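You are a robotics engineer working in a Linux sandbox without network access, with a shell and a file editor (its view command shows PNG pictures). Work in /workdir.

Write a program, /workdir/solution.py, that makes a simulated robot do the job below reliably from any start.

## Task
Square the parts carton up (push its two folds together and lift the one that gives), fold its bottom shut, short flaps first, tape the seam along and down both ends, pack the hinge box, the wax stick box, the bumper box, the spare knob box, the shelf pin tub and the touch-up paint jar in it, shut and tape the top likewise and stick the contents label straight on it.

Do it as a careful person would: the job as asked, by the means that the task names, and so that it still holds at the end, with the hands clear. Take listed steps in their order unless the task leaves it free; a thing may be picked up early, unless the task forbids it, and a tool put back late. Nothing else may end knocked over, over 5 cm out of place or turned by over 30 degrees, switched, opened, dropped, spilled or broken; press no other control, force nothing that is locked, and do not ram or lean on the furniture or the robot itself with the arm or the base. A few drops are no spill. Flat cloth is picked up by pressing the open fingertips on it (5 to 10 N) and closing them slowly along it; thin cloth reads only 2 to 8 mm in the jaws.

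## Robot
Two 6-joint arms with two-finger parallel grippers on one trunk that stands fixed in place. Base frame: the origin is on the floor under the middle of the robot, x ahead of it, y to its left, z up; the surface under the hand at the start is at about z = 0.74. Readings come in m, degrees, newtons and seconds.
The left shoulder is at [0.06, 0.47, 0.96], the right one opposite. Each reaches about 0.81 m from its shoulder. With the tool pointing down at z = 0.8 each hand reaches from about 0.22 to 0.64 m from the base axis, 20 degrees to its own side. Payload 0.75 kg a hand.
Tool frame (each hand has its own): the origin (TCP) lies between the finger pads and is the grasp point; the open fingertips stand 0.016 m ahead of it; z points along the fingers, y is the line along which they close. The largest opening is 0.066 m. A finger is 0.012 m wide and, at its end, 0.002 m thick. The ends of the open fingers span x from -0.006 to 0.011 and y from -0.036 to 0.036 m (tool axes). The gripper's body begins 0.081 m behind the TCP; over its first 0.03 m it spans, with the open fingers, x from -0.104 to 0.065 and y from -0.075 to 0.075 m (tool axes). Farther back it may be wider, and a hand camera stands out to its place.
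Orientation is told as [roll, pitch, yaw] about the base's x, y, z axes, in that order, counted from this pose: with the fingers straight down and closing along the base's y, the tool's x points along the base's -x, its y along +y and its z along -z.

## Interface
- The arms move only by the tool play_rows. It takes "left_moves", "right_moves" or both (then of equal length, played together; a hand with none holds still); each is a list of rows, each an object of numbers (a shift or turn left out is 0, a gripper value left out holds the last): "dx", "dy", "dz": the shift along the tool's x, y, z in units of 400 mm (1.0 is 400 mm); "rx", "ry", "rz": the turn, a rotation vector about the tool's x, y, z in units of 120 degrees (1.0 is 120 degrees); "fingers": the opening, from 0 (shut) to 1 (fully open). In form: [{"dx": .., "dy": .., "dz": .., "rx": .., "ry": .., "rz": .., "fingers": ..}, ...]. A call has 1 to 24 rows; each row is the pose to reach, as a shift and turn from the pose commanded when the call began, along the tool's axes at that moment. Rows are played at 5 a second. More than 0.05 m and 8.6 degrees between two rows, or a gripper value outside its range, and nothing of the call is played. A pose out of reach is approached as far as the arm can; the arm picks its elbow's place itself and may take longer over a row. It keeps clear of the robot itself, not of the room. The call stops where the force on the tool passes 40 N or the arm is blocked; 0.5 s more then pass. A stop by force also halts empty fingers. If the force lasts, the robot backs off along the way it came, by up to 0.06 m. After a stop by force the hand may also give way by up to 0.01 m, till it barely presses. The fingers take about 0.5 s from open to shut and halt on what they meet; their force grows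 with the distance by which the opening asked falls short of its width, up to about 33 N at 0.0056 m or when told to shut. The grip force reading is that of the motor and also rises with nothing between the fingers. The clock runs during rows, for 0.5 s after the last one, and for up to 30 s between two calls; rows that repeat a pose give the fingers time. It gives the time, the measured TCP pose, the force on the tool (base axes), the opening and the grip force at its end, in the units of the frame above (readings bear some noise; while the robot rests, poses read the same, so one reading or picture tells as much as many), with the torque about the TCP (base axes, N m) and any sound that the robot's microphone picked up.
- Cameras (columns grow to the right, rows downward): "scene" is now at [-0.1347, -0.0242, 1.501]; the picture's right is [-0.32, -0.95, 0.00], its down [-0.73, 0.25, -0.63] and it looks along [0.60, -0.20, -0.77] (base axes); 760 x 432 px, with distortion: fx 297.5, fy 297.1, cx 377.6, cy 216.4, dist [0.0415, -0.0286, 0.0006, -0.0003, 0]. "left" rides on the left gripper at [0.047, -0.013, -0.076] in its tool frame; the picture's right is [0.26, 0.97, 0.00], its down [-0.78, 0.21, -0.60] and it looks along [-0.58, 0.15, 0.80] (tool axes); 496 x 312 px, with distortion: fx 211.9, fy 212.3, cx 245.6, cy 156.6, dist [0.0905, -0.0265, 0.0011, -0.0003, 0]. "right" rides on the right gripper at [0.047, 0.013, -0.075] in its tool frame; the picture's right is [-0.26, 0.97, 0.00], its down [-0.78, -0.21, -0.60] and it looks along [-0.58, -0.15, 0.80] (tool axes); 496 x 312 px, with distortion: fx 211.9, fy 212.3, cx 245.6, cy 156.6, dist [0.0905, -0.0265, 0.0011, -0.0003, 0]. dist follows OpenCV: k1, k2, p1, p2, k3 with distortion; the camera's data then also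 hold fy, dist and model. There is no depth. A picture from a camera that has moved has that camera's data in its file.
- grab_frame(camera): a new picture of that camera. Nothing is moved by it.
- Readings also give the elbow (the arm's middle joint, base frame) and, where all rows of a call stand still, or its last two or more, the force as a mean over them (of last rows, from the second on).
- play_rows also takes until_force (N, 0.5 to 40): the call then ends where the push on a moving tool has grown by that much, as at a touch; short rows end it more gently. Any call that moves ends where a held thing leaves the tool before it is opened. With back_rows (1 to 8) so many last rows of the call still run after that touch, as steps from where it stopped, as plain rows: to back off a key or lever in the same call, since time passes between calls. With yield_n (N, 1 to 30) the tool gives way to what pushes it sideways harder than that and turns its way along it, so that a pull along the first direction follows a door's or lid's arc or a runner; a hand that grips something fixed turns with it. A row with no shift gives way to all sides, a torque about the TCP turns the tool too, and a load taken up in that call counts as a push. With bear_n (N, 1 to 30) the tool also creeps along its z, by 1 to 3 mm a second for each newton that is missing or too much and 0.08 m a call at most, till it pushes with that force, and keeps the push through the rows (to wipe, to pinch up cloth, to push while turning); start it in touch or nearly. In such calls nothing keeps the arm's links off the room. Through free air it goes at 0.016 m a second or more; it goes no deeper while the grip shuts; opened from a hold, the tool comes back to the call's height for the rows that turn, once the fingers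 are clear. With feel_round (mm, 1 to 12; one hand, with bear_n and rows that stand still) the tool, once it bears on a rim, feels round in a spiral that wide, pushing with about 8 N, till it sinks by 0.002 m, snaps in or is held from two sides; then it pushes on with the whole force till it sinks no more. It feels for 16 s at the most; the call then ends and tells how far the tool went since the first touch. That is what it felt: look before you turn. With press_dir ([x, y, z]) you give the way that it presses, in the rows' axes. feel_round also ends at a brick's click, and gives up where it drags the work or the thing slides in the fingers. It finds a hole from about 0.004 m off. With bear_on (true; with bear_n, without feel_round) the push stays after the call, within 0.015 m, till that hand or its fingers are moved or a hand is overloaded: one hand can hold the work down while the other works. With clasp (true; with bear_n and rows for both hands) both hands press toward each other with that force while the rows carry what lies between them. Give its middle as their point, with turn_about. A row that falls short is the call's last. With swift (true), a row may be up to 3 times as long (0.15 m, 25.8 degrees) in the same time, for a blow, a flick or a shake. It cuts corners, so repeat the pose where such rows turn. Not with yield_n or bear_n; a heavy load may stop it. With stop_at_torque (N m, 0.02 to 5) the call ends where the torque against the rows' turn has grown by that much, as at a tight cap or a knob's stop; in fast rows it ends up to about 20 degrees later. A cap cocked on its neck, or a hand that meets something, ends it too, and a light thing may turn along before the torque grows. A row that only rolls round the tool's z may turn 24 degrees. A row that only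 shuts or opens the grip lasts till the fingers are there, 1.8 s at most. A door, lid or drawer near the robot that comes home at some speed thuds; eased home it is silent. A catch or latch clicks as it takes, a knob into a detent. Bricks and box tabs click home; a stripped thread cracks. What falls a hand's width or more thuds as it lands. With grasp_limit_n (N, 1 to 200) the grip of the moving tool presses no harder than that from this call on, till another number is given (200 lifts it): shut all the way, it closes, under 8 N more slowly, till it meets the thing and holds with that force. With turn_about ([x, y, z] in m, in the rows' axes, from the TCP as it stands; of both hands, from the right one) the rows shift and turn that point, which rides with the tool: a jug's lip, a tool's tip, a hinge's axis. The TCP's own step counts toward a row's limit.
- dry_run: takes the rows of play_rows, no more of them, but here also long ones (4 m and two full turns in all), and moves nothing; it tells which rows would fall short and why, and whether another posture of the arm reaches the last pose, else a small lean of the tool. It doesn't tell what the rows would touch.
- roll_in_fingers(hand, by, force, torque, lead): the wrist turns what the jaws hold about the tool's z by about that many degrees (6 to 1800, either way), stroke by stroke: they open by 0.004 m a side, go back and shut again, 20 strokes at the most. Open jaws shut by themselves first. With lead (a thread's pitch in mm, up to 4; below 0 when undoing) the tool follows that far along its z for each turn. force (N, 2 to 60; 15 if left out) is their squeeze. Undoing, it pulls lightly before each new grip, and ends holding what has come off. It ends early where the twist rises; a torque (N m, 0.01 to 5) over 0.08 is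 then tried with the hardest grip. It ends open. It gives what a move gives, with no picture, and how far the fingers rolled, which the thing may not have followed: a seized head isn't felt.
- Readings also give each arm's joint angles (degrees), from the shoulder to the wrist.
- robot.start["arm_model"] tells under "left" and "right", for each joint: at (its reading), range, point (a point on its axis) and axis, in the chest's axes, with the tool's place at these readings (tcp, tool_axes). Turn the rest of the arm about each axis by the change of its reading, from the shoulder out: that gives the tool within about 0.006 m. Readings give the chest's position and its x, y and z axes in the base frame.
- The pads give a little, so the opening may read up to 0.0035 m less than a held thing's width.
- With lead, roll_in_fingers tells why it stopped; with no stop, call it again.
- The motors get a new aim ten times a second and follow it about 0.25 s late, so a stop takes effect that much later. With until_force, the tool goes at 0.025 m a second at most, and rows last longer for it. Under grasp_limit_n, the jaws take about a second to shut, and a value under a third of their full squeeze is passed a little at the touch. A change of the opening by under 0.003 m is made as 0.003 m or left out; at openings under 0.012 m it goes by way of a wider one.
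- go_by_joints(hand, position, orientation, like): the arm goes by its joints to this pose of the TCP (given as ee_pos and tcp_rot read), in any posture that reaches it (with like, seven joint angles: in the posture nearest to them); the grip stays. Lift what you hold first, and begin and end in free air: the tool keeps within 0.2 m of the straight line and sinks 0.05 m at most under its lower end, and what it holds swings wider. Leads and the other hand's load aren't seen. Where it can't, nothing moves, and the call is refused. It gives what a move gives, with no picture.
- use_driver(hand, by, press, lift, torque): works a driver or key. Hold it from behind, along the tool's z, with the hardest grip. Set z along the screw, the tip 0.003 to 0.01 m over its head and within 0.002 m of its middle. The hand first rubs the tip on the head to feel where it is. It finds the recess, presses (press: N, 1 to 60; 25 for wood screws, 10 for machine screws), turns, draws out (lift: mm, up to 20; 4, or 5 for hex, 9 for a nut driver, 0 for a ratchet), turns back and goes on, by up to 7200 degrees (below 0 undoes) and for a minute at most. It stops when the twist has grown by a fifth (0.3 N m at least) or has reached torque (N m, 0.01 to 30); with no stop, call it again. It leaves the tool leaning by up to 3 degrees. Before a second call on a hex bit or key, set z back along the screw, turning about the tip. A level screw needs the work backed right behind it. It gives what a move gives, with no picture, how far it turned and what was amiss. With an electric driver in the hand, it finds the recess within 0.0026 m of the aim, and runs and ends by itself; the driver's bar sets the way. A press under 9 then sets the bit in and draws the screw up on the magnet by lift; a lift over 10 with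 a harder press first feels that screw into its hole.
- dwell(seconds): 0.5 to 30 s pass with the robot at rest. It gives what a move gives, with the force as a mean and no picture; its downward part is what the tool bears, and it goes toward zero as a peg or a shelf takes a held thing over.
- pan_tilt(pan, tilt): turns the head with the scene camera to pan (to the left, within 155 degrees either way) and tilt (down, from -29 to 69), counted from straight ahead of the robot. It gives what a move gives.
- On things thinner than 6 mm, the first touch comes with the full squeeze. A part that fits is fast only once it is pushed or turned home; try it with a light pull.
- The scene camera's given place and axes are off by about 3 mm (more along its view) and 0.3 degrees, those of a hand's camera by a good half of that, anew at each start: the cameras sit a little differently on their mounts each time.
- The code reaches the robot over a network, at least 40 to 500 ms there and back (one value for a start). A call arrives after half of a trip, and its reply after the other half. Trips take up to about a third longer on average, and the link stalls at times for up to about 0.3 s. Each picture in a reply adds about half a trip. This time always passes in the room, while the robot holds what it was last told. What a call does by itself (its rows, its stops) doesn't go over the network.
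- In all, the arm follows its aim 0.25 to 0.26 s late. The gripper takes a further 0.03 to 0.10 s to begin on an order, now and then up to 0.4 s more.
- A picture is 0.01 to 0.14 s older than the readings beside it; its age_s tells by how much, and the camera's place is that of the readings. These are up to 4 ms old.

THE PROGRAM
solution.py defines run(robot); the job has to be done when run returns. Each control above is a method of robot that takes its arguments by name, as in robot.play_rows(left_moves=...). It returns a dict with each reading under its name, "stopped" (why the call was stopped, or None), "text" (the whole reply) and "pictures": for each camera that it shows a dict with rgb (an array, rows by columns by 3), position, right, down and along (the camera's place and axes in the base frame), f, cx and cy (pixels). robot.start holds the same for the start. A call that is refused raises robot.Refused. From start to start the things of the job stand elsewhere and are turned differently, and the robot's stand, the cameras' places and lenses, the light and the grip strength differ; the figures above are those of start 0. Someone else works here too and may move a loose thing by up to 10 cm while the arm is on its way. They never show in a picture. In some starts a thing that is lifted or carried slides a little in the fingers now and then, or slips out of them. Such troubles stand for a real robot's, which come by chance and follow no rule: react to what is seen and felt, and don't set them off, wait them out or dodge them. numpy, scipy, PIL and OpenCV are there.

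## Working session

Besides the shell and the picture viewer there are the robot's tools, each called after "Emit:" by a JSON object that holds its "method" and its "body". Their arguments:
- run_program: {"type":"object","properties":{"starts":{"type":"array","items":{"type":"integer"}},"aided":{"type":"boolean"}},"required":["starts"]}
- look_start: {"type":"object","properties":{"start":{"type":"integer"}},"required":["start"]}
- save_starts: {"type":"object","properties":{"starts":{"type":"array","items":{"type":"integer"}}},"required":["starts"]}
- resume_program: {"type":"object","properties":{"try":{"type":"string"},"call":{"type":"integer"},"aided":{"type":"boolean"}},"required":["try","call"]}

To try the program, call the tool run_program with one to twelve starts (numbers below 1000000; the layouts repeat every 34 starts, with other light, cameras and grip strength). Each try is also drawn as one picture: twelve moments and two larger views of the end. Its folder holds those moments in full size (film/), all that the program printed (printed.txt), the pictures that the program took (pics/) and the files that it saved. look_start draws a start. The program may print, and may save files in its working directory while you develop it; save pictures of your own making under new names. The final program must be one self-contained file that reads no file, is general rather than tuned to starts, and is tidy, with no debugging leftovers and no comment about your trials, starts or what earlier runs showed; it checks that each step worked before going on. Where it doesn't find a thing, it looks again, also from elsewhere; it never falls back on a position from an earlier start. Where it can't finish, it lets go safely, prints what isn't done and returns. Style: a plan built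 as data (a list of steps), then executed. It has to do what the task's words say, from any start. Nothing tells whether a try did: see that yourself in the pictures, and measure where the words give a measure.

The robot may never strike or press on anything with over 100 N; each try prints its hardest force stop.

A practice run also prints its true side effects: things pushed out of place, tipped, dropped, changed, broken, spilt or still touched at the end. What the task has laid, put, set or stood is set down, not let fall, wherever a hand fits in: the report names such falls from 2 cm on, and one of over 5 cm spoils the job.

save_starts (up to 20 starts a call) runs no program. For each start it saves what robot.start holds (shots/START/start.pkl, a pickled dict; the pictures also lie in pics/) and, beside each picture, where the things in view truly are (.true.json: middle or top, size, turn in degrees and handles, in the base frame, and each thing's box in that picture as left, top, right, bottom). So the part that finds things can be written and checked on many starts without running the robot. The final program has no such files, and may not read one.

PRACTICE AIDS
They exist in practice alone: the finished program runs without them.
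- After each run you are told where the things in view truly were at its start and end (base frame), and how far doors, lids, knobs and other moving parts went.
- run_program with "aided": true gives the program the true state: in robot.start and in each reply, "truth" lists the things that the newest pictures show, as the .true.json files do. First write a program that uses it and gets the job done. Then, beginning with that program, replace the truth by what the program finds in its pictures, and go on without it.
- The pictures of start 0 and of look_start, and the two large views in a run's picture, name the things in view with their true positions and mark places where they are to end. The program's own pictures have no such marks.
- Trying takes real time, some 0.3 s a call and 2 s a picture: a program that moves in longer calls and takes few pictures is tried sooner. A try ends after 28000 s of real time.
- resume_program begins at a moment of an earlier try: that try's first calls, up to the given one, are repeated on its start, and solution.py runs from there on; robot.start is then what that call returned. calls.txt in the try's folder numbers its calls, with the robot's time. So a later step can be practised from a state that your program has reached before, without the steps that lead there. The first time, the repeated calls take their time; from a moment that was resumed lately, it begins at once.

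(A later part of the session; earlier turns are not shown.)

Emit:
{"method": "run_program", "body": {"starts": [412,413,414,415,416,417,418,419,420,421,422,423]}}

```text
start 412: the program ran to its end; ended at 2218 s after 1045 calls; force stops 0; side effects: none; picture: runs/116_start412/film.png
truly, at the start (base frame, m): parts carton middle [0.47, -0.31, 0.742], turned -90.0 degrees; hinge box middle [0.373, 0.029, 0.76], turned -73.0 degrees; parts carton inside top [0.425, -0.31, 0.828], turned -90.0 degrees; wax stick box middle [0.345, -0.095, 0.751], turned -89.0 degrees; bumper box middle [0.428, -0.076, 0.75], turned 118.0 degrees; spare knob box middle [0.573, -0.153, 0.76], turned -88.0 degrees; shelf pin tub middle [0.459, 0.076, 0.757], turned 95.0 degrees; touch-up paint jar middle [0.495, -0.095, 0.761], turned -90.0 degrees; contents label middle [0.59, -0.045, 0.815], turned -90.0 degrees; green light lead middle [0.396, 0.17, 0.743]; green plug middle [0.506, 0.122, 0.747], turned -90.0 degrees; parts carton left bottom flap middle [0.38, -0.275, 0.749], turned to 0.0 degrees (shut 90.0, open 0.0); parts carton front bottom flap middle [0.376, -0.31, 0.742], turned to 0.0 degrees (shut 90.0, open 0.0); parts carton left wall middle [0.47, -0.275, 0.749], turned to 2.0 degrees (shut 90.0, open 0.0); label feeder middle [0.616, -0.045, 0.777], turned -90.0 degrees; parts carton back bottom flap middle [0.376, -0.48, 0.752], turned to 0.0 degrees (shut 90.0, open 0.0)
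truly, at the end (base frame, m): parts carton middle [0.461, -0.104, 0.792], turned -68.0 degrees; contents label middle [0.59, -0.045, 0.815], turned -90.0 degrees; blue light lead middle [0.396, 0.355, 0.743]; blue plug middle [0.506, 0.403, 0.747], turned -90.0 degrees; blue plug middle [0.506, 0.307, 0.747], turned -90.0 degrees; green light lead middle [0.396, 0.17, 0.743]; green plug middle [0.506, 0.218, 0.747], turned -90.0 degrees
truly, parts that move: parts carton left bottom flap turns from 90 (shut) to 0 (open) degrees: 0 at the start, 0 to 139.1 on the way, 89.7 at the end; parts carton front bottom flap turns from 90 (shut) to 0 (open) degrees: 0 at the start, 0 to 90.3 on the way, 90 at the end; parts carton left wall turns from 90 (shut) to 0 (open) degrees: 2 at the start, 2 to 135 on the way, 89.8 at the end; parts carton back bottom flap turns from 90 (shut) to 0 (open) degrees: 0 at the start, 0 to 90.3 on the way, 90 at the end; parts carton back wall turns from 90 (shut) to 0 (open) degrees: 178 at the start, 45 to 178 on the way, 90.2 at the end; parts carton left top flap turns from 90 (shut) to 0 (open) degrees: 0 at the start, 0 to 139.3 on the way, 90 at the end; parts carton back top flap turns from 90 (shut) to 0 (open) degrees: 0 at the start, -0.2 to 90.3 on the way, 90.1 at the end; parts carton right bottom flap turns from 90 (shut) to 0 (open) degrees: -0 at the start, -0 to 139.1 on the way, 89.7 at the end
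Trouble: the fingers missed the wax stick box
Trouble: something slipped out of the left hand
Trouble: something slipped out of the right hand
Trouble: cannot find the tape gun
Trouble: cannot find the tape gun
Trouble: cannot find the tape gun
Trouble: cannot find the tape gun
Trouble: cannot find the tape gun
Trouble: there is no place for the carton that both hands can reach
Trouble: cannot find the tape gun
Trouble: there is no place for the carton that both hands can reach
Trouble: cannot find the tape gun
Trouble: there is no place for the carton that both hands can reach
Trouble: cannot find the tape gun
Trouble: there is no place for the carton that both hands can reach
Trouble: cannot find the tape gun
Not done: put the tape gun back; lay the label on; press the label on, straight

start 413: the program ran to its end; ended at 1741 s after 881 calls; force stops 2, the hardest at 40 N; side effects: none; picture: runs/116_start413/film.png
truly, at the start (base frame, m): parts carton middle [0.435, -0.283, 0.742], turned -98.0 degrees; hinge box middle [0.349, 0.115, 0.76], turned 85.0 degrees; parts carton inside top [0.391, -0.276, 0.828], turned -98.0 degrees; wax stick box middle [0.358, -0.03, 0.751], turned 105.0 degrees; bumper box middle [0.633, 0.078, 0.75], turned 10.0 degrees; spare knob box middle [0.427, -0.01, 0.76], turned 77.0 degrees; shelf pin tub middle [0.508, 0.094, 0.757], turned 37.0 degrees; touch-up paint jar middle [0.442, 0.076, 0.761], turned 1.0 degrees; contents label middle [0.52, -0.04, 0.815], turned -107.0 degrees; parts carton left bottom flap middle [0.351, -0.235, 0.749], turned to 0.0 degrees (shut 90.0, open 0.0); parts carton front bottom flap middle [0.342, -0.269, 0.742], turned to 0.0 degrees (shut 90.0, open 0.0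); parts carton left wall middle [0.44, -0.248, 0.749], turned to 2.0 degrees (shut 90.0, open 0.0); parts carton back bottom flap middle [0.318, -0.438, 0.752], turned to 0.0 degrees (shut 90.0, open 0.0); parts carton left top flap middle [0.529, -0.261, 0.749], turned to 0.0 degrees (shut 90.0, open 0.0); green light lead middle [0.396, 0.22, 0.743]; parts carton back wall middle [0.411, -0.451, 0.752], turned to 178.0 degrees (shut 90.0, open 0.0)
truly, at the end (base frame, m): parts carton middle [0.461, -0.121, 0.792], turned -68.0 degrees; contents label middle [0.423, -0.139, 0.845], turned -159.0 degrees; blue light lead middle [0.396, 0.405, 0.743]; blue plug middle [0.506, 0.453, 0.747], turned -90.0 degrees; blue plug middle [0.506, 0.357, 0.747], turned -90.0 degrees; green light lead middle [0.396, 0.22, 0.743]; green plug middle [0.506, 0.268, 0.747], turned -90.0 degrees
truly, parts that move: parts carton left bottom flap turns from 90 (shut) to 0 (open) degrees: 0 at the start, 0 to 139.2 on the way, 89.7 at the end; parts carton front bottom flap turns from 90 (shut) to 0 (open) degrees: 0 at the start, 0 to 90.3 on the way, 90 at the end; parts carton left wall turns from 90 (shut) to 0 (open) degrees: 2 at the start, 2 to 135 on the way, 89.6 at the end; parts carton back bottom flap turns from 90 (shut) to 0 (open) degrees: 0 at the start, 0 to 90.3 on the way, 90 at the end; parts carton left top flap turns from 90 (shut) to 0 (open) degrees: 0 at the start, 0 to 138.9 on the way, 90 at the end; parts carton back wall turns from 90 (shut) to 0 (open) degrees: 178 at the start, 45 to 178 on the way, 90.4 at the end; parts carton right bottom flap turns from 90 (shut) to 0 (open) degrees: -0 at the start, -0 to 139.6 on the way, 89.7 at the end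; parts carton front top flap turns from 90 (shut) to 0 (open) degrees: 0 at the start, -0.7 to 90.3 on the way, 90.3 at the end
Trouble: the hands do not bear on the carton's folds
The carton is packed, taped and labelled.

start 414: the program ran to its end; ended at 1613 s after 875 calls; force stops 1, the hardest at 40 N; side effects: none; picture: runs/116_start414/film.png
truly, at the start (base frame, m): hinge box middle [0.341, 0.087, 0.76], turned -66.0 degrees; parts carton inside top [0.488, -0.267, 0.828], turned -110.0 degrees; wax stick box middle [0.333, -0.062, 0.751], turned -92.0 degrees; bumper box middle [0.603, 0.121, 0.75], turned -176.0 degrees; spare knob box middle [0.496, -0.095, 0.76], turned 170.0 degrees; shelf pin tub middle [0.423, 0.069, 0.757], turned 5.0 degrees; touch-up paint jar middle [0.402, -0.037, 0.761], turned 156.0 degrees; contents label middle [0.505, 0.017, 0.815], turned -95.0 degrees; label feeder middle [0.531, 0.014, 0.777], turned -95.0 degrees; green light lead middle [0.396, 0.22, 0.743]; green plug middle [0.506, 0.172, 0.747], turned -90.0 degrees; parts carton front bottom flap middle [0.442, -0.25, 0.742], turned to 0.0 degrees (shut 90.0, open 0.0); parts carton left bottom flap middle [0.458, -0.219, 0.749], turned to 0.0 degrees (shut 90.0, open 0.0); parts carton back bottom flap middle [0.383, -0.409, 0.752], turned to 0.0 degrees (shut 90.0, open 0.0); parts carton right bottom flap middle [0.374, -0.444, 0.745], turned to -0.0 degrees (shut 90.0, open 0.0); parts carton left wall middle [0.542, -0.25, 0.749], turned to 2.0 degrees (shut 90.0, open 0.0)
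truly, at the end (base frame, m): parts carton middle [0.461, -0.12, 0.792], turned -68.0 degrees; contents label middle [0.422, -0.138, 0.845], turned -160.0 degrees; blue light lead middle [0.396, 0.405, 0.743]; blue plug middle [0.506, 0.453, 0.747], turned -90.0 degrees; blue plug middle [0.506, 0.357, 0.747], turned -90.0 degrees; green light lead middle [0.396, 0.22, 0.743]; green plug middle [0.506, 0.268, 0.747], turned -90.0 degrees
truly, parts that move: parts carton front bottom flap turns from 90 (shut) to 0 (open) degrees: 0 at the start, 0 to 90.3 on the way, 90 at the end; parts carton left bottom flap turns from 90 (shut) to 0 (open) degrees: 0 at the start, 0 to 139 on the way, 89.7 at the end; parts carton back bottom flap turns from 90 (shut) to 0 (open) degrees: 0 at the start, 0 to 90.3 on the way, 90 at the end; parts carton right bottom flap turns from 90 (shut) to 0 (open) degrees: -0 at the start, -0 to 139.3 on the way, 89.7 at the end; parts carton left wall turns from 90 (shut) to 0 (open) degrees: 2 at the start, 2 to 135 on the way, 89.7 at the end; parts carton left top flap turns from 90 (shut) to 0 (open) degrees: 0 at the start, 0 to 138.7 on the way, 90 at the end; parts carton back wall turns from 90 (shut) to 0 (open) degrees: 178 at the start, 45 to 178 on the way, 90.3 at the end; parts carton back top flap turns from 90 (shut) to 0 (open) degrees: 0 at the start, 0 to 90.3 on the way, 89.8 at the end
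The carton is packed, taped and labelled.

start 415: the program ran to its end; ended at 1542 s after 823 calls; force stops 0; side effects: none; picture: runs/116_start415/film.png
truly, at the start (base frame, m): hinge box middle [0.346, 0.117, 0.76], turned -99.0 degrees; parts carton inside top [0.476, -0.187, 0.828], turned -102.0 degrees; wax stick box middle [0.365, 0.006, 0.751], turned -98.0 degrees; bumper box middle [0.516, 0.2, 0.75], turned 85.0 degrees; spare knob box middle [0.429, 0.208, 0.76], turned 62.0 degrees; shelf pin tub middle [0.509, 0.083, 0.757], turned -179.0 degrees; touch-up paint jar middle [0.46, 0.001, 0.761], turned -169.0 degrees; contents label middle [0.601, 0.053, 0.815], turned -88.0 degrees; parts carton back bottom flap middle [0.392, -0.343, 0.752], turned to 0.0 degrees (shut 90.0, open 0.0); parts carton back wall middle [0.484, -0.362, 0.752], turned to 178.0 degrees (shut 90.0, open 0.0); parts carton front bottom flap middle [0.427, -0.177, 0.742], turned to 0.0 degrees (shut 90.0, open 0.0); parts carton left bottom flap middle [0.438, -0.143, 0.749], turned to 0.0 degrees (shut 90.0, open 0.0); parts carton left wall middle [0.526, -0.162, 0.749], turned to 2.0 degrees (shut 90.0, open 0.0); parts carton back top flap middle [0.576, -0.382, 0.752], turned to 0.0 degrees (shut 90.0, open 0.0); parts carton front top flap middle [0.611, -0.215, 0.742], turned to 0.0 degrees (shut 90.0, open 0.0); parts carton left top flap middle [0.614, -0.18, 0.749], turned to 0.0 degrees (shut 90.0, open 0.0)
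truly, at the end (base frame, m): parts carton middle [0.47, -0.083, 0.792], turned -64.0 degrees; contents label middle [0.434, -0.103, 0.845], turned -154.0 degrees; blue light lead middle [0.396, 0.505, 0.743]; green light lead middle [0.396, 0.32, 0.743]; blue plug middle [0.506, 0.457, 0.747], turned -90.0 degrees; blue plug middle [0.506, 0.553, 0.747], turned -90.0 degrees; green plug middle [0.506, 0.368, 0.747], turned -90.0 degrees; green plug middle [0.506, 0.272, 0.747], turned -90.0 degrees; red tape gun middle [0.515, -0.577, 0.769], turned -1.0 degrees
truly, parts that move: parts carton back bottom flap turns from 90 (shut) to 0 (open) degrees: 0 at the start, 0 to 90.3 on the way, 90 at the end; parts carton back wall turns from 90 (shut) to 0 (open) degrees: 178 at the start, 45 to 178 on the way, 90.2 at the end; parts carton front bottom flap turns from 90 (shut) to 0 (open) degrees: 0 at the start, 0 to 90.3 on the way, 90 at the end; parts carton left bottom flap turns from 90 (shut) to 0 (open) degrees: 0 at the start, 0 to 139 on the way, 89.7 at the end; parts carton left wall turns from 90 (shut) to 0 (open) degrees: 2 at the start, 2 to 135 on the way, 89.8 at the end; parts carton back top flap turns from 90 (shut) to 0 (open) degrees: 0 at the start, 0 to 90.3 on the way, 89.8 at the end; parts carton front top flap turns from 90 (shut) to 0 (open) degrees: 0 at the start, -0.9 to 90.3 on the way, 90.3 at the end; parts carton left top flap turns from 90 (shut) to 0 (open) degrees: 0 at the start, 0 to 139 on the way, 90 at the end
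The carton is packed, taped and labelled.

start 416: the program ran to its end; ended at 1767 s after 844 calls; force stops 0; side effects: none; picture: runs/116_start416/film.png
truly, at the start (base frame, m): parts carton middle [0.47, -0.273, 0.742], turned -86.0 degrees; hinge box middle [0.337, 0.099, 0.76], turned -103.0 degrees; parts carton inside top [0.426, -0.276, 0.828], turned -86.0 degrees; wax stick box middle [0.423, 0.046, 0.751], turned -98.0 degrees; bumper box middle [0.395, -0.06, 0.75], turned 162.0 degrees; spare knob box middle [0.575, 0.13, 0.76], turned 103.0 degrees; shelf pin tub middle [0.615, -0.109, 0.757], turned -103.0 degrees; touch-up paint jar middle [0.511, -0.063, 0.761], turned -72.0 degrees; contents label middle [0.594, 0.014, 0.815], turned -86.0 degrees; parts carton left bottom flap middle [0.378, -0.244, 0.749], turned to 0.0 degrees (shut 90.0, open 0.0); parts carton front bottom flap middle [0.377, -0.279, 0.742], turned to 0.0 degrees (shut 90.0, open 0.0); parts carton left wall middle [0.468, -0.238, 0.749], turned to 2.0 degrees (shut 90.0, open 0.0); parts carton left top flap middle [0.558, -0.231, 0.749], turned to 0.0 degrees (shut 90.0, open 0.0); parts carton back bottom flap middle [0.388, -0.448, 0.752], turned to 0.0 degrees (shut 90.0, open 0.0); parts carton front top flap middle [0.564, -0.266, 0.742], turned to 0.0 degrees (shut 90.0, open 0.0); parts carton back wall middle [0.482, -0.442, 0.752], turned to 178.0 degrees (shut 90.0, open 0.0)
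truly, at the end (base frame, m): parts carton middle [0.472, -0.085, 0.792], turned -64.0 degrees; contents label middle [0.436, -0.105, 0.845], turned -154.0 degrees; blue light lead middle [0.396, 0.405, 0.743]; blue plug middle [0.506, 0.453, 0.747], turned -90.0 degrees; blue plug middle [0.506, 0.357, 0.747], turned -90.0 degrees; green light lead middle [0.396, 0.22, 0.743]; red tape gun middle [0.477, -0.652, 0.769], turned 24.0 degrees; green plug middle [0.506, 0.268, 0.747], turned -90.0 degrees
truly, parts that move: parts carton left bottom flap turns from 90 (shut) to 0 (open) degrees: 0 at the start, 0 to 139.3 on the way, 89.7 at the end; parts carton front bottom flap turns from 90 (shut) to 0 (open) degrees: 0 at the start, 0 to 90.3 on the way, 90 at the end; parts carton left wall turns from 90 (shut) to 0 (open) degrees: 2 at the start, 2 to 135 on the way, 89.7 at the end; parts carton left top flap turns from 90 (shut) to 0 (open) degrees: 0 at the start, 0 to 139.2 on the way, 90 at the end; parts carton back bottom flap turns from 90 (shut) to 0 (open) degrees: 0 at the start, 0 to 90.3 on the way, 90 at the end; parts carton front top flap turns from 90 (shut) to 0 (open) degrees: 0 at the start, 0 to 90.3 on the way, 90.3 at the end; parts carton back wall turns from 90 (shut) to 0 (open) degrees: 178 at the start, 45 to 178 on the way, 90.3 at the end; parts carton right bottom flap turns from 90 (shut) to 0 (open) degrees: -0 at the start, -0 to 139.4 on the way, 89.7 at the end
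Trouble: the shelf pin tub is not where it was
The carton is packed, taped and labelled.

start 417: the program ran to its end; ended at 1498 s after 822 calls; force stops 0; side effects: none; picture: runs/116_start417/film.png
truly, at the start (base frame, m): parts carton middle [0.467, -0.19, 0.742], turned -64.0 degrees; hinge box middle [0.395, 0.151, 0.76], turned 113.0 degrees; parts carton inside top [0.427, -0.209, 0.828], turned -64.0 degrees; wax stick box middle [0.366, 0.036, 0.751], turned -116.0 degrees; bumper box middle [0.518, 0.173, 0.75], turned 123.0 degrees; spare knob box middle [0.445, -0.003, 0.76], turned -128.0 degrees; shelf pin tub middle [0.599, 0.261, 0.757], turned 0.0 degrees; touch-up paint jar middle [0.521, 0.08, 0.761], turned 71.0 degrees; contents label middle [0.641, 0.088, 0.815], turned -102.0 degrees; parts carton left bottom flap middle [0.371, -0.198, 0.749], turned to 0.0 degrees (shut 90.0, open 0.0); parts carton front bottom flap middle [0.383, -0.231, 0.742], turned to 0.0 degrees (shut 90.0, open 0.0); parts carton left wall middle [0.452, -0.158, 0.749], turned to 2.0 degrees (shut 90.0, open 0.0); green light lead middle [0.396, 0.32, 0.743]; green plug middle [0.506, 0.272, 0.747], turned -90.0 degrees; parts carton left top flap middle [0.533, -0.119, 0.749], turned to 0.0 degrees (shut 90.0, open 0.0); label feeder middle [0.667, 0.083, 0.777], turned -102.0 degrees
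truly, at the end (base frame, m): parts carton middle [0.48, -0.088, 0.792], turned -65.0 degrees; contents label middle [0.445, -0.106, 0.845], turned -155.0 degrees; blue light lead middle [0.396, 0.505, 0.743]; green light lead middle [0.396, 0.32, 0.743]; blue plug middle [0.506, 0.457, 0.747], turned -90.0 degrees; green plug middle [0.506, 0.368, 0.747], turned -90.0 degrees; blue plug middle [0.506, 0.553, 0.747], turned -90.0 degrees; green plug middle [0.506, 0.272, 0.747], turned -90.0 degrees; red tape gun middle [0.473, -0.583, 0.769], turned -1.0 degrees
truly, parts that move: parts carton left bottom flap turns from 90 (shut) to 0 (open) degrees: 0 at the start, 0 to 139.2 on the way, 89.7 at the end; parts carton front bottom flap turns from 90 (shut) to 0 (open) degrees: 0 at the start, 0 to 90.3 on the way, 90 at the end; parts carton left wall turns from 90 (shut) to 0 (open) degrees: 2 at the start, 2 to 135 on the way, 89.8 at the end; parts carton left top flap turns from 90 (shut) to 0 (open) degrees: 0 at the start, 0 to 139 on the way, 90 at the end; parts carton front top flap turns from 90 (shut) to 0 (open) degrees: 0 at the start, -2.4 to 90.3 on the way, 90.3 at the end; parts carton back bottom flap turns from 90 (shut) to 0 (open) degrees: 0 at the start, 0 to 90.3 on the way, 90 at the end; parts carton back wall turns from 90 (shut) to 0 (open) degrees: 178 at the start, 45 to 178 on the way, 90.2 at the end; parts carton right bottom flap turns from 90 (shut) to 0 (open) degrees: -0 at the start, -0 to 139.4 on the way, 89.7 at the end
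The carton is packed, taped and labelled.

start 418: the program ran to its end; ended at 1769 s after 862 calls; force stops 0; side effects: none; picture: runs/116_start418/film.png
truly, at the start (base frame, m): parts carton middle [0.47, -0.265, 0.742], turned -88.0 degrees; hinge box middle [0.344, 0.085, 0.76], turned 4.0 degrees; parts carton inside top [0.425, -0.266, 0.828], turned -88.0 degrees; wax stick box middle [0.372, -0.034, 0.751], turned -158.0 degrees; bumper box middle [0.448, 0.083, 0.75], turned -178.0 degrees; spare knob box middle [0.451, -0.104, 0.76], turned 12.0 degrees; shelf pin tub middle [0.531, 0.049, 0.757], turned -150.0 degrees; touch-up paint jar middle [0.479, -0.028, 0.761], turned 178.0 degrees; contents label middle [0.628, 0.045, 0.815], turned -108.0 degrees; parts carton left bottom flap middle [0.379, -0.232, 0.749], turned to 0.0 degrees (shut 90.0, open 0.0); parts carton front bottom flap middle [0.376, -0.267, 0.742], turned to 0.0 degrees (shut 90.0, open 0.0); parts carton left wall middle [0.469, -0.229, 0.749], turned to 2.0 degrees (shut 90.0, open 0.0); green light lead middle [0.396, 0.22, 0.743]; green plug middle [0.506, 0.172, 0.747], turned -90.0 degrees; parts carton back bottom flap middle [0.381, -0.437, 0.752], turned to 0.0 degrees (shut 90.0, open 0.0); parts carton left top flap middle [0.559, -0.227, 0.749], turned to 0.0 degrees (shut 90.0, open 0.0)
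truly, at the end (base frame, m): parts carton middle [0.481, -0.099, 0.792], turned -64.0 degrees; contents label middle [0.445, -0.121, 0.845], turned -154.0 degrees; blue light lead middle [0.396, 0.405, 0.743]; blue plug middle [0.506, 0.453, 0.747], turned -90.0 degrees; blue plug middle [0.506, 0.357, 0.747], turned -90.0 degrees; green light lead middle [0.396, 0.22, 0.743]; red tape gun middle [0.483, -0.644, 0.769], turned 21.0 degrees; green plug middle [0.506, 0.268, 0.747], turned -90.0 degrees
truly, parts that move: parts carton left bottom flap turns from 90 (shut) to 0 (open) degrees: 0 at the start, 0 to 139.2 on the way, 89.7 at the end; parts carton front bottom flap turns from 90 (shut) to 0 (open) degrees: 0 at the start, 0 to 90.3 on the way, 90 at the end; parts carton left wall turns from 90 (shut) to 0 (open) degrees: 2 at the start, 2 to 135 on the way, 89.8 at the end; parts carton back bottom flap turns from 90 (shut) to 0 (open) degrees: 0 at the start, 0 to 90.3 on the way, 90 at the end; parts carton left top flap turns from 90 (shut) to 0 (open) degrees: 0 at the start, 0 to 139.1 on the way, 90 at the end; parts carton front top flap turns from 90 (shut) to 0 (open) degrees: 0 at the start, -1 to 90.3 on the way, 90.3 at the end; parts carton back wall turns from 90 (shut) to 0 (open) degrees: 178 at the start, 45 to 178 on the way, 90.2 at the end; parts carton back top flap turns from 90 (shut) to 0 (open) degrees: 0 at the start, 0 to 90.3 on the way, 89.8 at the end
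The carton is packed, taped and labelled.

start 419: the program ran to its end; ended at 1802 s after 924 calls; force stops 0; side effects: none; picture: runs/116_start419/film.png
truly, at the start (base frame, m): parts carton middle [0.463, -0.179, 0.742], turned -68.0 degrees; hinge box middle [0.357, 0.073, 0.76], turned -64.0 degrees; parts carton inside top [0.421, -0.196, 0.828], turned -68.0 degrees; wax stick box middle [0.376, -0.01, 0.751], turned -3.0 degrees; bumper box middle [0.403, 0.21, 0.75], turned 38.0 degrees; spare knob box middle [0.515, 0.104, 0.76], turned -21.0 degrees; shelf pin tub middle [0.588, 0.246, 0.757], turned -167.0 degrees; touch-up paint jar middle [0.52, 0.017, 0.761], turned 59.0 degrees; contents label middle [0.644, 0.086, 0.815], turned -108.0 degrees; green light lead middle [0.396, 0.32, 0.743]; parts carton left bottom flap middle [0.366, -0.18, 0.749], turned to 0.0 degrees (shut 90.0, open 0.0); green plug middle [0.506, 0.272, 0.747], turned -90.0 degrees; parts carton front bottom flap middle [0.376, -0.214, 0.742], turned to 0.0 degrees (shut 90.0, open 0.0); parts carton left wall middle [0.449, -0.146, 0.749], turned to 2.0 degrees (shut 90.0, open 0.0); green plug middle [0.506, 0.368, 0.747], turned -90.0 degrees; parts carton left top flap middle [0.533, -0.113, 0.749], turned to 0.0 degrees (shut 90.0, open 0.0)
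truly, at the end (base frame, m): parts carton middle [0.479, -0.101, 0.792], turned -64.0 degrees; contents label middle [0.442, -0.12, 0.845], turned -155.0 degrees; blue light lead middle [0.396, 0.505, 0.743]; green light lead middle [0.396, 0.32, 0.743]; blue plug middle [0.506, 0.457, 0.747], turned -90.0 degrees; green plug middle [0.506, 0.368, 0.747], turned -90.0 degrees; blue plug middle [0.506, 0.553, 0.747], turned -90.0 degrees; green plug middle [0.506, 0.272, 0.747], turned -90.0 degrees; red tape gun middle [0.5, -0.558, 0.769], turned -6.0 degrees
truly, parts that move: parts carton left bottom flap turns from 90 (shut) to 0 (open) degrees: 0 at the start, 0 to 139.1 on the way, 89.7 at the end; parts carton front bottom flap turns from 90 (shut) to 0 (open) degrees: 0 at the start, 0 to 90.3 on the way, 90 at the end; parts carton left wall turns from 90 (shut) to 0 (open) degrees: 2 at the start, 2 to 135 on the way, 89.6 at the end; parts carton left top flap turns from 90 (shut) to 0 (open) degrees: 0 at the start, 0 to 138.7 on the way, 90 at the end; parts carton front top flap turns from 90 (shut) to 0 (open) degrees: 0 at the start, -1.5 to 90.3 on the way, 90.3 at the end; parts carton back bottom flap turns from 90 (shut) to 0 (open) degrees: 0 at the start, 0 to 90.3 on the way, 90 at the end; parts carton back wall turns from 90 (shut) to 0 (open) degrees: 178 at the start, 45 to 178 on the way, 90.4 at the end; parts carton right bottom flap turns from 90 (shut) to 0 (open) degrees: -0 at the start, -0 to 139.7 on the way, 89.7 at the end
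Trouble: the tape gun has turned in the fingers
The carton is packed, taped and labelled.

start 420: the program ran to its end; ended at 1718 s after 845 calls; force stops 1, the hardest at 40 N; side effects: none; picture: runs/116_start420/film.png
truly, at the start (base frame, m): parts carton middle [0.463, -0.262, 0.742], turned -91.0 degrees; hinge box middle [0.341, 0.11, 0.76], turned -37.0 degrees; parts carton inside top [0.419, -0.261, 0.828], turned -91.0 degrees; wax stick box middle [0.327, -0.031, 0.751], turned 31.0 degrees; bumper box middle [0.432, 0.086, 0.75], turned -91.0 degrees; spare knob box middle [0.41, -0.013, 0.76], turned 103.0 degrees; shelf pin tub middle [0.502, 0.039, 0.757], turned -79.0 degrees; touch-up paint jar middle [0.543, -0.033, 0.761], turned -77.0 degrees; contents label middle [0.593, 0.068, 0.815], turned -91.0 degrees; parts carton front bottom flap middle [0.37, -0.26, 0.742], turned to 0.0 degrees (shut 90.0, open 0.0); parts carton left bottom flap middle [0.374, -0.225, 0.749], turned to 0.0 degrees (shut 90.0, open 0.0); parts carton left wall middle [0.464, -0.227, 0.749], turned to 2.0 degrees (shut 90.0, open 0.0); parts carton back wall middle [0.461, -0.432, 0.752], turned to 178.0 degrees (shut 90.0, open 0.0); parts carton back bottom flap middle [0.367, -0.43, 0.752], turned to 0.0 degrees (shut 90.0, open 0.0); parts carton front top flap middle [0.557, -0.263, 0.742], turned to 0.0 degrees (shut 90.0, open 0.0); parts carton left top flap middle [0.554, -0.228, 0.749], turned to 0.0 degrees (shut 90.0, open 0.0)
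truly, at the end (base frame, m): parts carton middle [0.481, -0.085, 0.792], turned -64.0 degrees; contents label middle [0.445, -0.104, 0.845], turned -155.0 degrees; blue light lead middle [0.396, 0.405, 0.743]; blue plug middle [0.506, 0.453, 0.747], turned -90.0 degrees; blue plug middle [0.506, 0.357, 0.747], turned -90.0 degrees; green light lead middle [0.396, 0.22, 0.743]; red tape gun middle [0.469, -0.633, 0.769], turned 15.0 degrees; green plug middle [0.506, 0.268, 0.747], turned -90.0 degrees
truly, parts that move: parts carton front bottom flap turns from 90 (shut) to 0 (open) degrees: 0 at the start, 0 to 90.3 on the way, 90 at the end; parts carton left bottom flap turns from 90 (shut) to 0 (open) degrees: 0 at the start, 0 to 139.3 on the way, 89.7 at the end; parts carton left wall turns from 90 (shut) to 0 (open) degrees: 2 at the start, 2 to 135 on the way, 89.8 at the end; parts carton back wall turns from 90 (shut) to 0 (open) degrees: 178 at the start, 45 to 178 on the way, 90.2 at the end; parts carton back bottom flap turns from 90 (shut) to 0 (open) degrees: 0 at the start, 0 to 90.3 on the way, 90 at the end; parts carton front top flap turns from 90 (shut) to 0 (open) degrees: 0 at the start, -0.8 to 90.3 on the way, 90.3 at the end; parts carton left top flap turns from 90 (shut) to 0 (open) degrees: 0 at the start, 0 to 139 on the way, 90 at the end; parts carton back top flap turns from 90 (shut) to 0 (open) degrees: 0 at the start, -0.3 to 90.3 on the way, 89.7 at the end
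The carton is packed, taped and labelled.

start 421: the program ran to its end; ended at 1513 s after 849 calls; force stops 0; side effects: none; picture: runs/116_start421/film.png
truly, at the start (base frame, m): parts carton middle [0.47, -0.26, 0.742], turned -90.0 degrees; hinge box middle [0.413, 0.051, 0.76], turned 120.0 degrees; parts carton inside top [0.425, -0.26, 0.828], turned -90.0 degrees; wax stick box middle [0.506, -0.045, 0.751], turned 69.0 degrees; bumper box middle [0.57, 0.107, 0.75], turned -22.0 degrees; spare knob box middle [0.314, -0.073, 0.76], turned -76.0 degrees; shelf pin tub middle [0.331, 0.132, 0.757], turned 42.0 degrees; touch-up paint jar middle [0.329, 0.069, 0.761], turned 92.0 degrees; contents label middle [0.59, 0.005, 0.815], turned -90.0 degrees; parts carton left bottom flap middle [0.38, -0.225, 0.749], turned to 0.0 degrees (shut 90.0, open 0.0); parts carton front bottom flap middle [0.376, -0.26, 0.742], turned to 0.0 degrees (shut 90.0, open 0.0); parts carton left wall middle [0.47, -0.225, 0.749], turned to 2.0 degrees (shut 90.0, open 0.0); green light lead middle [0.396, 0.22, 0.743]; parts carton back bottom flap middle [0.376, -0.43, 0.752], turned to 0.0 degrees (shut 90.0, open 0.0); parts carton left top flap middle [0.56, -0.225, 0.749], turned to 0.0 degrees (shut 90.0, open 0.0); green plug middle [0.506, 0.172, 0.747], turned -90.0 degrees
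truly, at the end (base frame, m): parts carton middle [0.462, -0.107, 0.792], turned -69.0 degrees; contents label middle [0.423, -0.122, 0.845], turned -159.0 degrees; blue light lead middle [0.396, 0.405, 0.743]; blue plug middle [0.506, 0.453, 0.747], turned -90.0 degrees; blue plug middle [0.506, 0.357, 0.747], turned -90.0 degrees; green light lead middle [0.396, 0.22, 0.743]; green plug middle [0.506, 0.268, 0.747], turned -90.0 degrees; red tape gun middle [0.492, -0.688, 0.769], turned 9.0 degrees
truly, parts that move: parts carton left bottom flap turns from 90 (shut) to 0 (open) degrees: 0 at the start, 0 to 139.4 on the way, 89.7 at the end; parts carton front bottom flap turns from 90 (shut) to 0 (open) degrees: 0 at the start, 0 to 90.3 on the way, 90 at the end; parts carton left wall turns from 90 (shut) to 0 (open) degrees: 2 at the start, 2 to 135 on the way, 89.6 at the end; parts carton back bottom flap turns from 90 (shut) to 0 (open) degrees: 0 at the start, 0 to 90.3 on the way, 90 at the end; parts carton left top flap turns from 90 (shut) to 0 (open) degrees: 0 at the start, 0 to 139.3 on the way, 90 at the end; parts carton front top flap turns from 90 (shut) to 0 (open) degrees: 0 at the start, -0.9 to 90.3 on the way, 90.3 at the end; parts carton back wall turns from 90 (shut) to 0 (open) degrees: 178 at the start, 45 to 178 on the way, 90.4 at the end; parts carton back top flap turns from 90 (shut) to 0 (open) degrees: 0 at the start, -0.1 to 90.3 on the way, 89.8 at the end
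The carton is packed, taped and labelled.

start 422: the program ran to its end; ended at 1511 s after 839 calls; force stops 1, the hardest at 40 N; side effects: none; picture: runs/116_start422/film.png
truly, at the start (base frame, m): parts carton middle [0.436, -0.301, 0.742], turned -95.0 degrees; hinge box middle [0.417, 0.049, 0.76], turned -104.0 degrees; parts carton inside top [0.391, -0.297, 0.828], turned -95.0 degrees; wax stick box middle [0.515, -0.062, 0.751], turned 160.0 degrees; bumper box middle [0.374, 0.136, 0.75], turned -6.0 degrees; spare knob box middle [0.42, -0.045, 0.76], turned -89.0 degrees; shelf pin tub middle [0.336, 0.02, 0.757], turned -44.0 degrees; touch-up paint jar middle [0.506, 0.038, 0.761], turned -109.0 degrees; contents label middle [0.588, 0.047, 0.815], turned -94.0 degrees; parts carton left bottom flap middle [0.349, -0.258, 0.749], turned to 0.0 degrees (shut 90.0, open 0.0); parts carton front bottom flap middle [0.342, -0.293, 0.742], turned to 0.0 degrees (shut 90.0, open 0.0); parts carton left wall middle [0.439, -0.266, 0.749], turned to 2.0 degrees (shut 90.0, open 0.0); green light lead middle [0.396, 0.22, 0.743]; green plug middle [0.506, 0.172, 0.747], turned -90.0 degrees; parts carton back bottom flap middle [0.328, -0.462, 0.752], turned to 0.0 degrees (shut 90.0, open 0.0); parts carton left top flap middle [0.528, -0.273, 0.749], turned to 0.0 degrees (shut 90.0, open 0.0)
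truly, at the end (base frame, m): parts carton middle [0.483, -0.1, 0.792], turned -64.0 degrees; contents label middle [0.444, -0.122, 0.845], turned -155.0 degrees; blue light lead middle [0.396, 0.405, 0.743]; blue plug middle [0.506, 0.453, 0.747], turned -90.0 degrees; blue plug middle [0.506, 0.357, 0.747], turned -90.0 degrees; green light lead middle [0.396, 0.22, 0.743]; green plug middle [0.506, 0.268, 0.747], turned -90.0 degrees
truly, parts that move: parts carton left bottom flap turns from 90 (shut) to 0 (open) degrees: 0 at the start, 0 to 139.2 on the way, 89.7 at the end; parts carton front bottom flap turns from 90 (shut) to 0 (open) degrees: 0 at the start, 0 to 90.3 on the way, 90 at the end; parts carton left wall turns from 90 (shut) to 0 (open) degrees: 2 at the start, 2 to 135 on the way, 89.8 at the end; parts carton back bottom flap turns from 90 (shut) to 0 (open) degrees: 0 at the start, 0 to 90.3 on the way, 90 at the end; parts carton left top flap turns from 90 (shut) to 0 (open) degrees: 0 at the start, 0 to 139 on the way, 90 at the end; parts carton back wall turns from 90 (shut) to 0 (open) degrees: 178 at the start, 45 to 178 on the way, 90.2 at the end; parts carton front top flap turns from 90 (shut) to 0 (open) degrees: 0 at the start, 0 to 90.3 on the way, 90.3 at the end; parts carton back top flap turns from 90 (shut) to 0 (open) degrees: 0 at the start, -0.2 to 90.3 on the way, 89.7 at the end
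The carton is packed, taped and labelled.

start 423: the program ran to its end; ended at 1597 s after 847 calls; force stops 0; side effects: none; picture: runs/116_start423/film.png
truly, at the start (base frame, m): parts carton middle [0.47, -0.16, 0.742], turned -90.0 degrees; hinge box middle [0.379, 0.114, 0.76], turned 133.0 degrees; parts carton inside top [0.425, -0.16, 0.828], turned -90.0 degrees; wax stick box middle [0.493, -0.005, 0.751], turned 171.0 degrees; bumper box middle [0.37, 0.013, 0.75], turned 65.0 degrees; spare knob box middle [0.463, 0.06, 0.76], turned 94.0 degrees; shelf pin tub middle [0.425, 0.228, 0.757], turned -176.0 degrees; touch-up paint jar middle [0.581, 0.202, 0.761], turned 87.0 degrees; contents label middle [0.59, 0.105, 0.815], turned -90.0 degrees; parts carton left bottom flap middle [0.38, -0.125, 0.749], turned to 0.0 degrees (shut 90.0, open 0.0); parts carton front bottom flap middle [0.376, -0.16, 0.742], turned to 0.0 degrees (shut 90.0, open 0.0); parts carton left wall middle [0.47, -0.125, 0.749], turned to 2.0 degrees (shut 90.0, open 0.0); parts carton back bottom flap middle [0.376, -0.33, 0.752], turned to 0.0 degrees (shut 90.0, open 0.0); parts carton back wall middle [0.47, -0.33, 0.752], turned to 178.0 degrees (shut 90.0, open 0.0); parts carton left top flap middle [0.56, -0.125, 0.749], turned to 0.0 degrees (shut 90.0, open 0.0); parts carton front top flap middle [0.564, -0.16, 0.742], turned to 0.0 degrees (shut 90.0, open 0.0)
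truly, at the end (base frame, m): parts carton middle [0.468, -0.1, 0.792], turned -64.0 degrees; contents label middle [0.432, -0.12, 0.845], turned -154.0 degrees; blue light lead middle [0.396, 0.505, 0.743]; green light lead middle [0.396, 0.32, 0.743]; blue plug middle [0.506, 0.457, 0.747], turned -90.0 degrees; green plug middle [0.506, 0.368, 0.747], turned -90.0 degrees; blue plug middle [0.506, 0.553, 0.747], turned -90.0 degrees; green plug middle [0.506, 0.272, 0.747], turned -90.0 degrees; red tape gun middle [0.491, -0.586, 0.769], turned 8.0 degrees
truly, parts that move: parts carton left bottom flap turns from 90 (shut) to 0 (open) degrees: 0 at the start, 0 to 139.4 on the way, 89.7 at the end; parts carton front bottom flap turns from 90 (shut) to 0 (open) degrees: 0 at the start, 0 to 90.3 on the way, 90 at the end; parts carton left wall turns from 90 (shut) to 0 (open) degrees: 2 at the start, 2 to 135 on the way, 89.6 at the end; parts carton back bottom flap turns from 90 (shut) to 0 (open) degrees: 0 at the start, 0 to 90.3 on the way, 90 at the end; parts carton back wall turns from 90 (shut) to 0 (open) degrees: 178 at the start, 45 to 178 on the way, 90.4 at the end; parts carton left top flap turns from 90 (shut) to 0 (open) degrees: 0 at the start, 0 to 138.9 on the way, 90 at the end; parts carton front top flap turns from 90 (shut) to 0 (open) degrees: 0 at the start, -1 to 90.3 on the way, 90.3 at the end; parts carton back top flap turns from 90 (shut) to 0 (open) degrees: 0 at the start, 0 to 90.3 on the way, 89.7 at the end
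Trouble: the fingers missed the touch-up paint jar
Trouble: the fingers missed the bumper box
The carton is packed, taped and labelled.
```

```bash
cd /workdir; ls runs/116_start412/pics/*.png | sed 's/.*\///' | tail -62 | tr '\n' ' '; ls runs/116_start412/film; grep -n "def guess_fallen_gun" -A40 src/finding.py; grep -n "def fit_gun" -B30 -A22 src/finding.py | sed -n 1,75p
```

```text
714_scene.png 717_scene.png 729_left.png 730_scene.png 734_left.png 738_left.png 741_scene.png 744_scene.png 761_left.png 762_scene.png 763_scene.png 771_scene.png 781_scene.png 782_scene.png 791_scene.png 802_scene.png 803_scene.png 812_scene.png 824_scene.png 825_scene.png 826_scene.png 835_scene.png 840_scene.png 843_right.png 854_scene.png 856_scene.png 862_scene.png 863_right.png 866_scene.png 888_right.png 889_scene.png 915_scene.png 918_right.png 921_right.png 924_right.png 927_scene.png 928_scene.png 929_scene.png 930_scene.png 933_right.png 936_left.png 940_scene.png 943_right.png 946_right.png 949_right.png 952_scene.png 955_right.png 958_right.png 961_right.png 964_scene.png 968_scene.png 971_right.png 974_right.png 977_right.png 979_scene.png 982_right.png 985_right.png 988_right.png 991_scene.png 995_scene.png 998_scene.png 999_scene.png 00_0s.png
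01_747s.png
02_1260s.png
03_1459s.png
04_1565s.png
05_1740s.png
06_1871s.png
07_1932s.png
08_1985s.png
09_2052s.png
10_2156s.png
11_2218s.png
152:def guess_fallen_gun(view, low, high):
153-    """For each way in which the gun can rest, the places that suit the picture best; it is found by its handle."""
154-    xs, ys = grid(low, high, 0.003)
155-    bar = np.linspace(-0.05 * X, 0.05 * X, 12)
156-    x, _ = match(view.top_view(view.tint("red"), xs, ys, GUN_LEVEL), xs, ys, bar, np.vstack([bar + 0.035 * Y, bar - 0.035 * Y]), range(0, 180, 6))
157-    ray = vec(*x[:2], GUN_LEVEL) - view.p
158-
159-    def guess(rest, yaw, shift):
160-        gun = Gun(x, yaw, *rest)
161-        handle = view.p + ray * (gun.at(shift * X)[2] - view.p[2]) / ray[2] - shift * gun.axes[:, 0]
162-        return Gun(handle, yaw, *rest)
163-
164-    def suits(gun):
165-        parts = ("red", 1.1 * bar + 0.005 * X, 1), ("orange", ring(HUB * [1, 1, 0], 0.045), 0.6), ("red", 0.2 * bar - 0.078 * X, -0.5)
166-        return sum(weight * view.sample(view.tint(tint), view.project(gun.at(points))).mean() for tint, points, weight in parts)
167-
168-    return [gun for rest in GUN_RESTS
169-            for gun in sorted((guess(rest, *way) for way in product(range(-180, 180, 8), (-0.02, 0.005, 0.03))), key=suits)[-3:]]
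170-
171-
172-def fit_grip(points, edges, grip, pose, views, reaches):
173-    """A grip as the pictures show it: the thing may have slid and pivoted between the fingers of a hand at this pose."""
174-    def changed(x):
175-        return grip[0] + vec(x[0], 0, x[1]), rot(Y, x[2]) @ grip[1]
176-
177-    def shape(x):
178-        p, axes = changed(x)
179-        return pose[0] + (points - p) @ axes @ pose[1].T
180-
181-    fits = []
182-    for slides, pivots in (((0,), (0, -12, 12, -26, 26)), ((-0.022, -0.045), range(-54, 55, 18))):
183-        fits += [fit_shape(shape, edges, [slide, 0.0002 * abs(pivot), pivot], vec(0.01, 0.01, 15), views, reaches)
184-                 for slide, pivot in product(slides, pivots)]
185-        if max(share for _, share in fits) > 0.5:
186-            break
187-    x, share = best_fit(fits)
188-    return changed(x), share
189-
190-
191-def pivot_between(a, b):
192-    return float(np.linalg.norm(turn_of(a[1] @ b[1].T)))
112-    return x[3], share
113-
114-
115-def find_card(view, mark):
116-    """A block to keep clear of: the instruction card from its lower edge on or, if that is hidden, all behind the marked place."""
117-    xs, ys = grid(mark + vec(0.17, -0.3, 0), mark + vec(0.4, 0.45, 0), 0.004)
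118-    edge = np.linspace(-0.2 * Y, 0.2 * Y, 40)
119-    x, score = match(view.top_view(view.tint("white"), xs, ys, TABLE), xs, ys, np.vstack([edge + 0.006 * X, edge + 0.014 * X]),
120-                     np.vstack([edge - 0.008 * X, edge - 0.02 * X, 1.2 * edge[[0, 1, 2, -3, -2, -1]] + 0.006 * X]), range(-27, 28, 3))
121-    if score < 0.25:
122-        return block(mark + vec(0.28, 0.05, 0.13), (0.2, 0.56, 0.26))
123-    return block(vec(*x[:2], TABLE + 0.13) + 0.1 * heading(x[2]), (0.2, 0.44, 0.26), rot(Z, x[2]))
124-
125-
126-def find_gun(view, low, high):
127-    xs, ys = grid(low, high, 0.003)
128-    plus = np.vstack([ring(HUB, 0.025), border((0.11, 0.006), 5) + 0.005 * X])
129-    minus = np.vstack([ring(HUB, 0.048), border((0.15, 0.075), 5)])
130-    x, score = match(view.top_view(view.tint("red"), xs, ys, GUN_LEVEL + 0.02), xs, ys, plus, minus, range(-60, 61, 4))
131-    return Gun(x, x[2]), score
132-
133-
134-def gun_edges(view, points):
135-    return [("red", outline(view, points[:18]) + outline(view, points[18:], 18))]
136-
137-
138-def fallen_gun_edges(view, points):
139-    return [("orange", outline(view, points[:36])), ("red", outline(view, points[36:], 36))]
140-
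141-
142:def fit_gun(gun, views, blocks=()):
143-    def moved(x):
144-        return Gun(x, wrap(x[2]), gun.roll, gun.spin)
145-
146-    points, edges = (np.vstack([GUN_ROLL, GUN_RED[18:]]), fallen_gun_edges) if gun.roll else (GUN_RED, gun_edges)
147-    x, share = fit_shape(lambda x: moved(x).at(points), edges, [*gun.handle[:2], gun.yaw], LEVEL_SPREAD, views, (0.014, 0.007, 0.003),
148-                         lambda x: blocks)
149-    return moved(x), share
150-
151-
152-def guess_fallen_gun(view, low, high):
153-    """For each way in which the gun can rest, the places that suit the picture best; it is found by its handle."""
154-    xs, ys = grid(low, high, 0.003)
155-    bar = np.linspace(-0.05 * X, 0.05 * X, 12)
156-    x, _ = match(view.top_view(view.tint("red"), xs, ys, GUN_LEVEL), xs, ys, bar, np.vstack([bar + 0.035 * Y, bar - 0.035 * Y]), range(0, 180, 6))
157-    ray = vec(*x[:2], GUN_LEVEL) - view.p
158-
159-    def guess(rest, yaw, shift):
160-        gun = Gun(x, yaw, *rest)
161-        handle = view.p + ray * (gun.at(shift * X)[2] - view.p[2]) / ray[2] - shift * gun.axes[:, 0]
162-        return Gun(handle, yaw, *rest)
163-
164-    def suits(gun):
```

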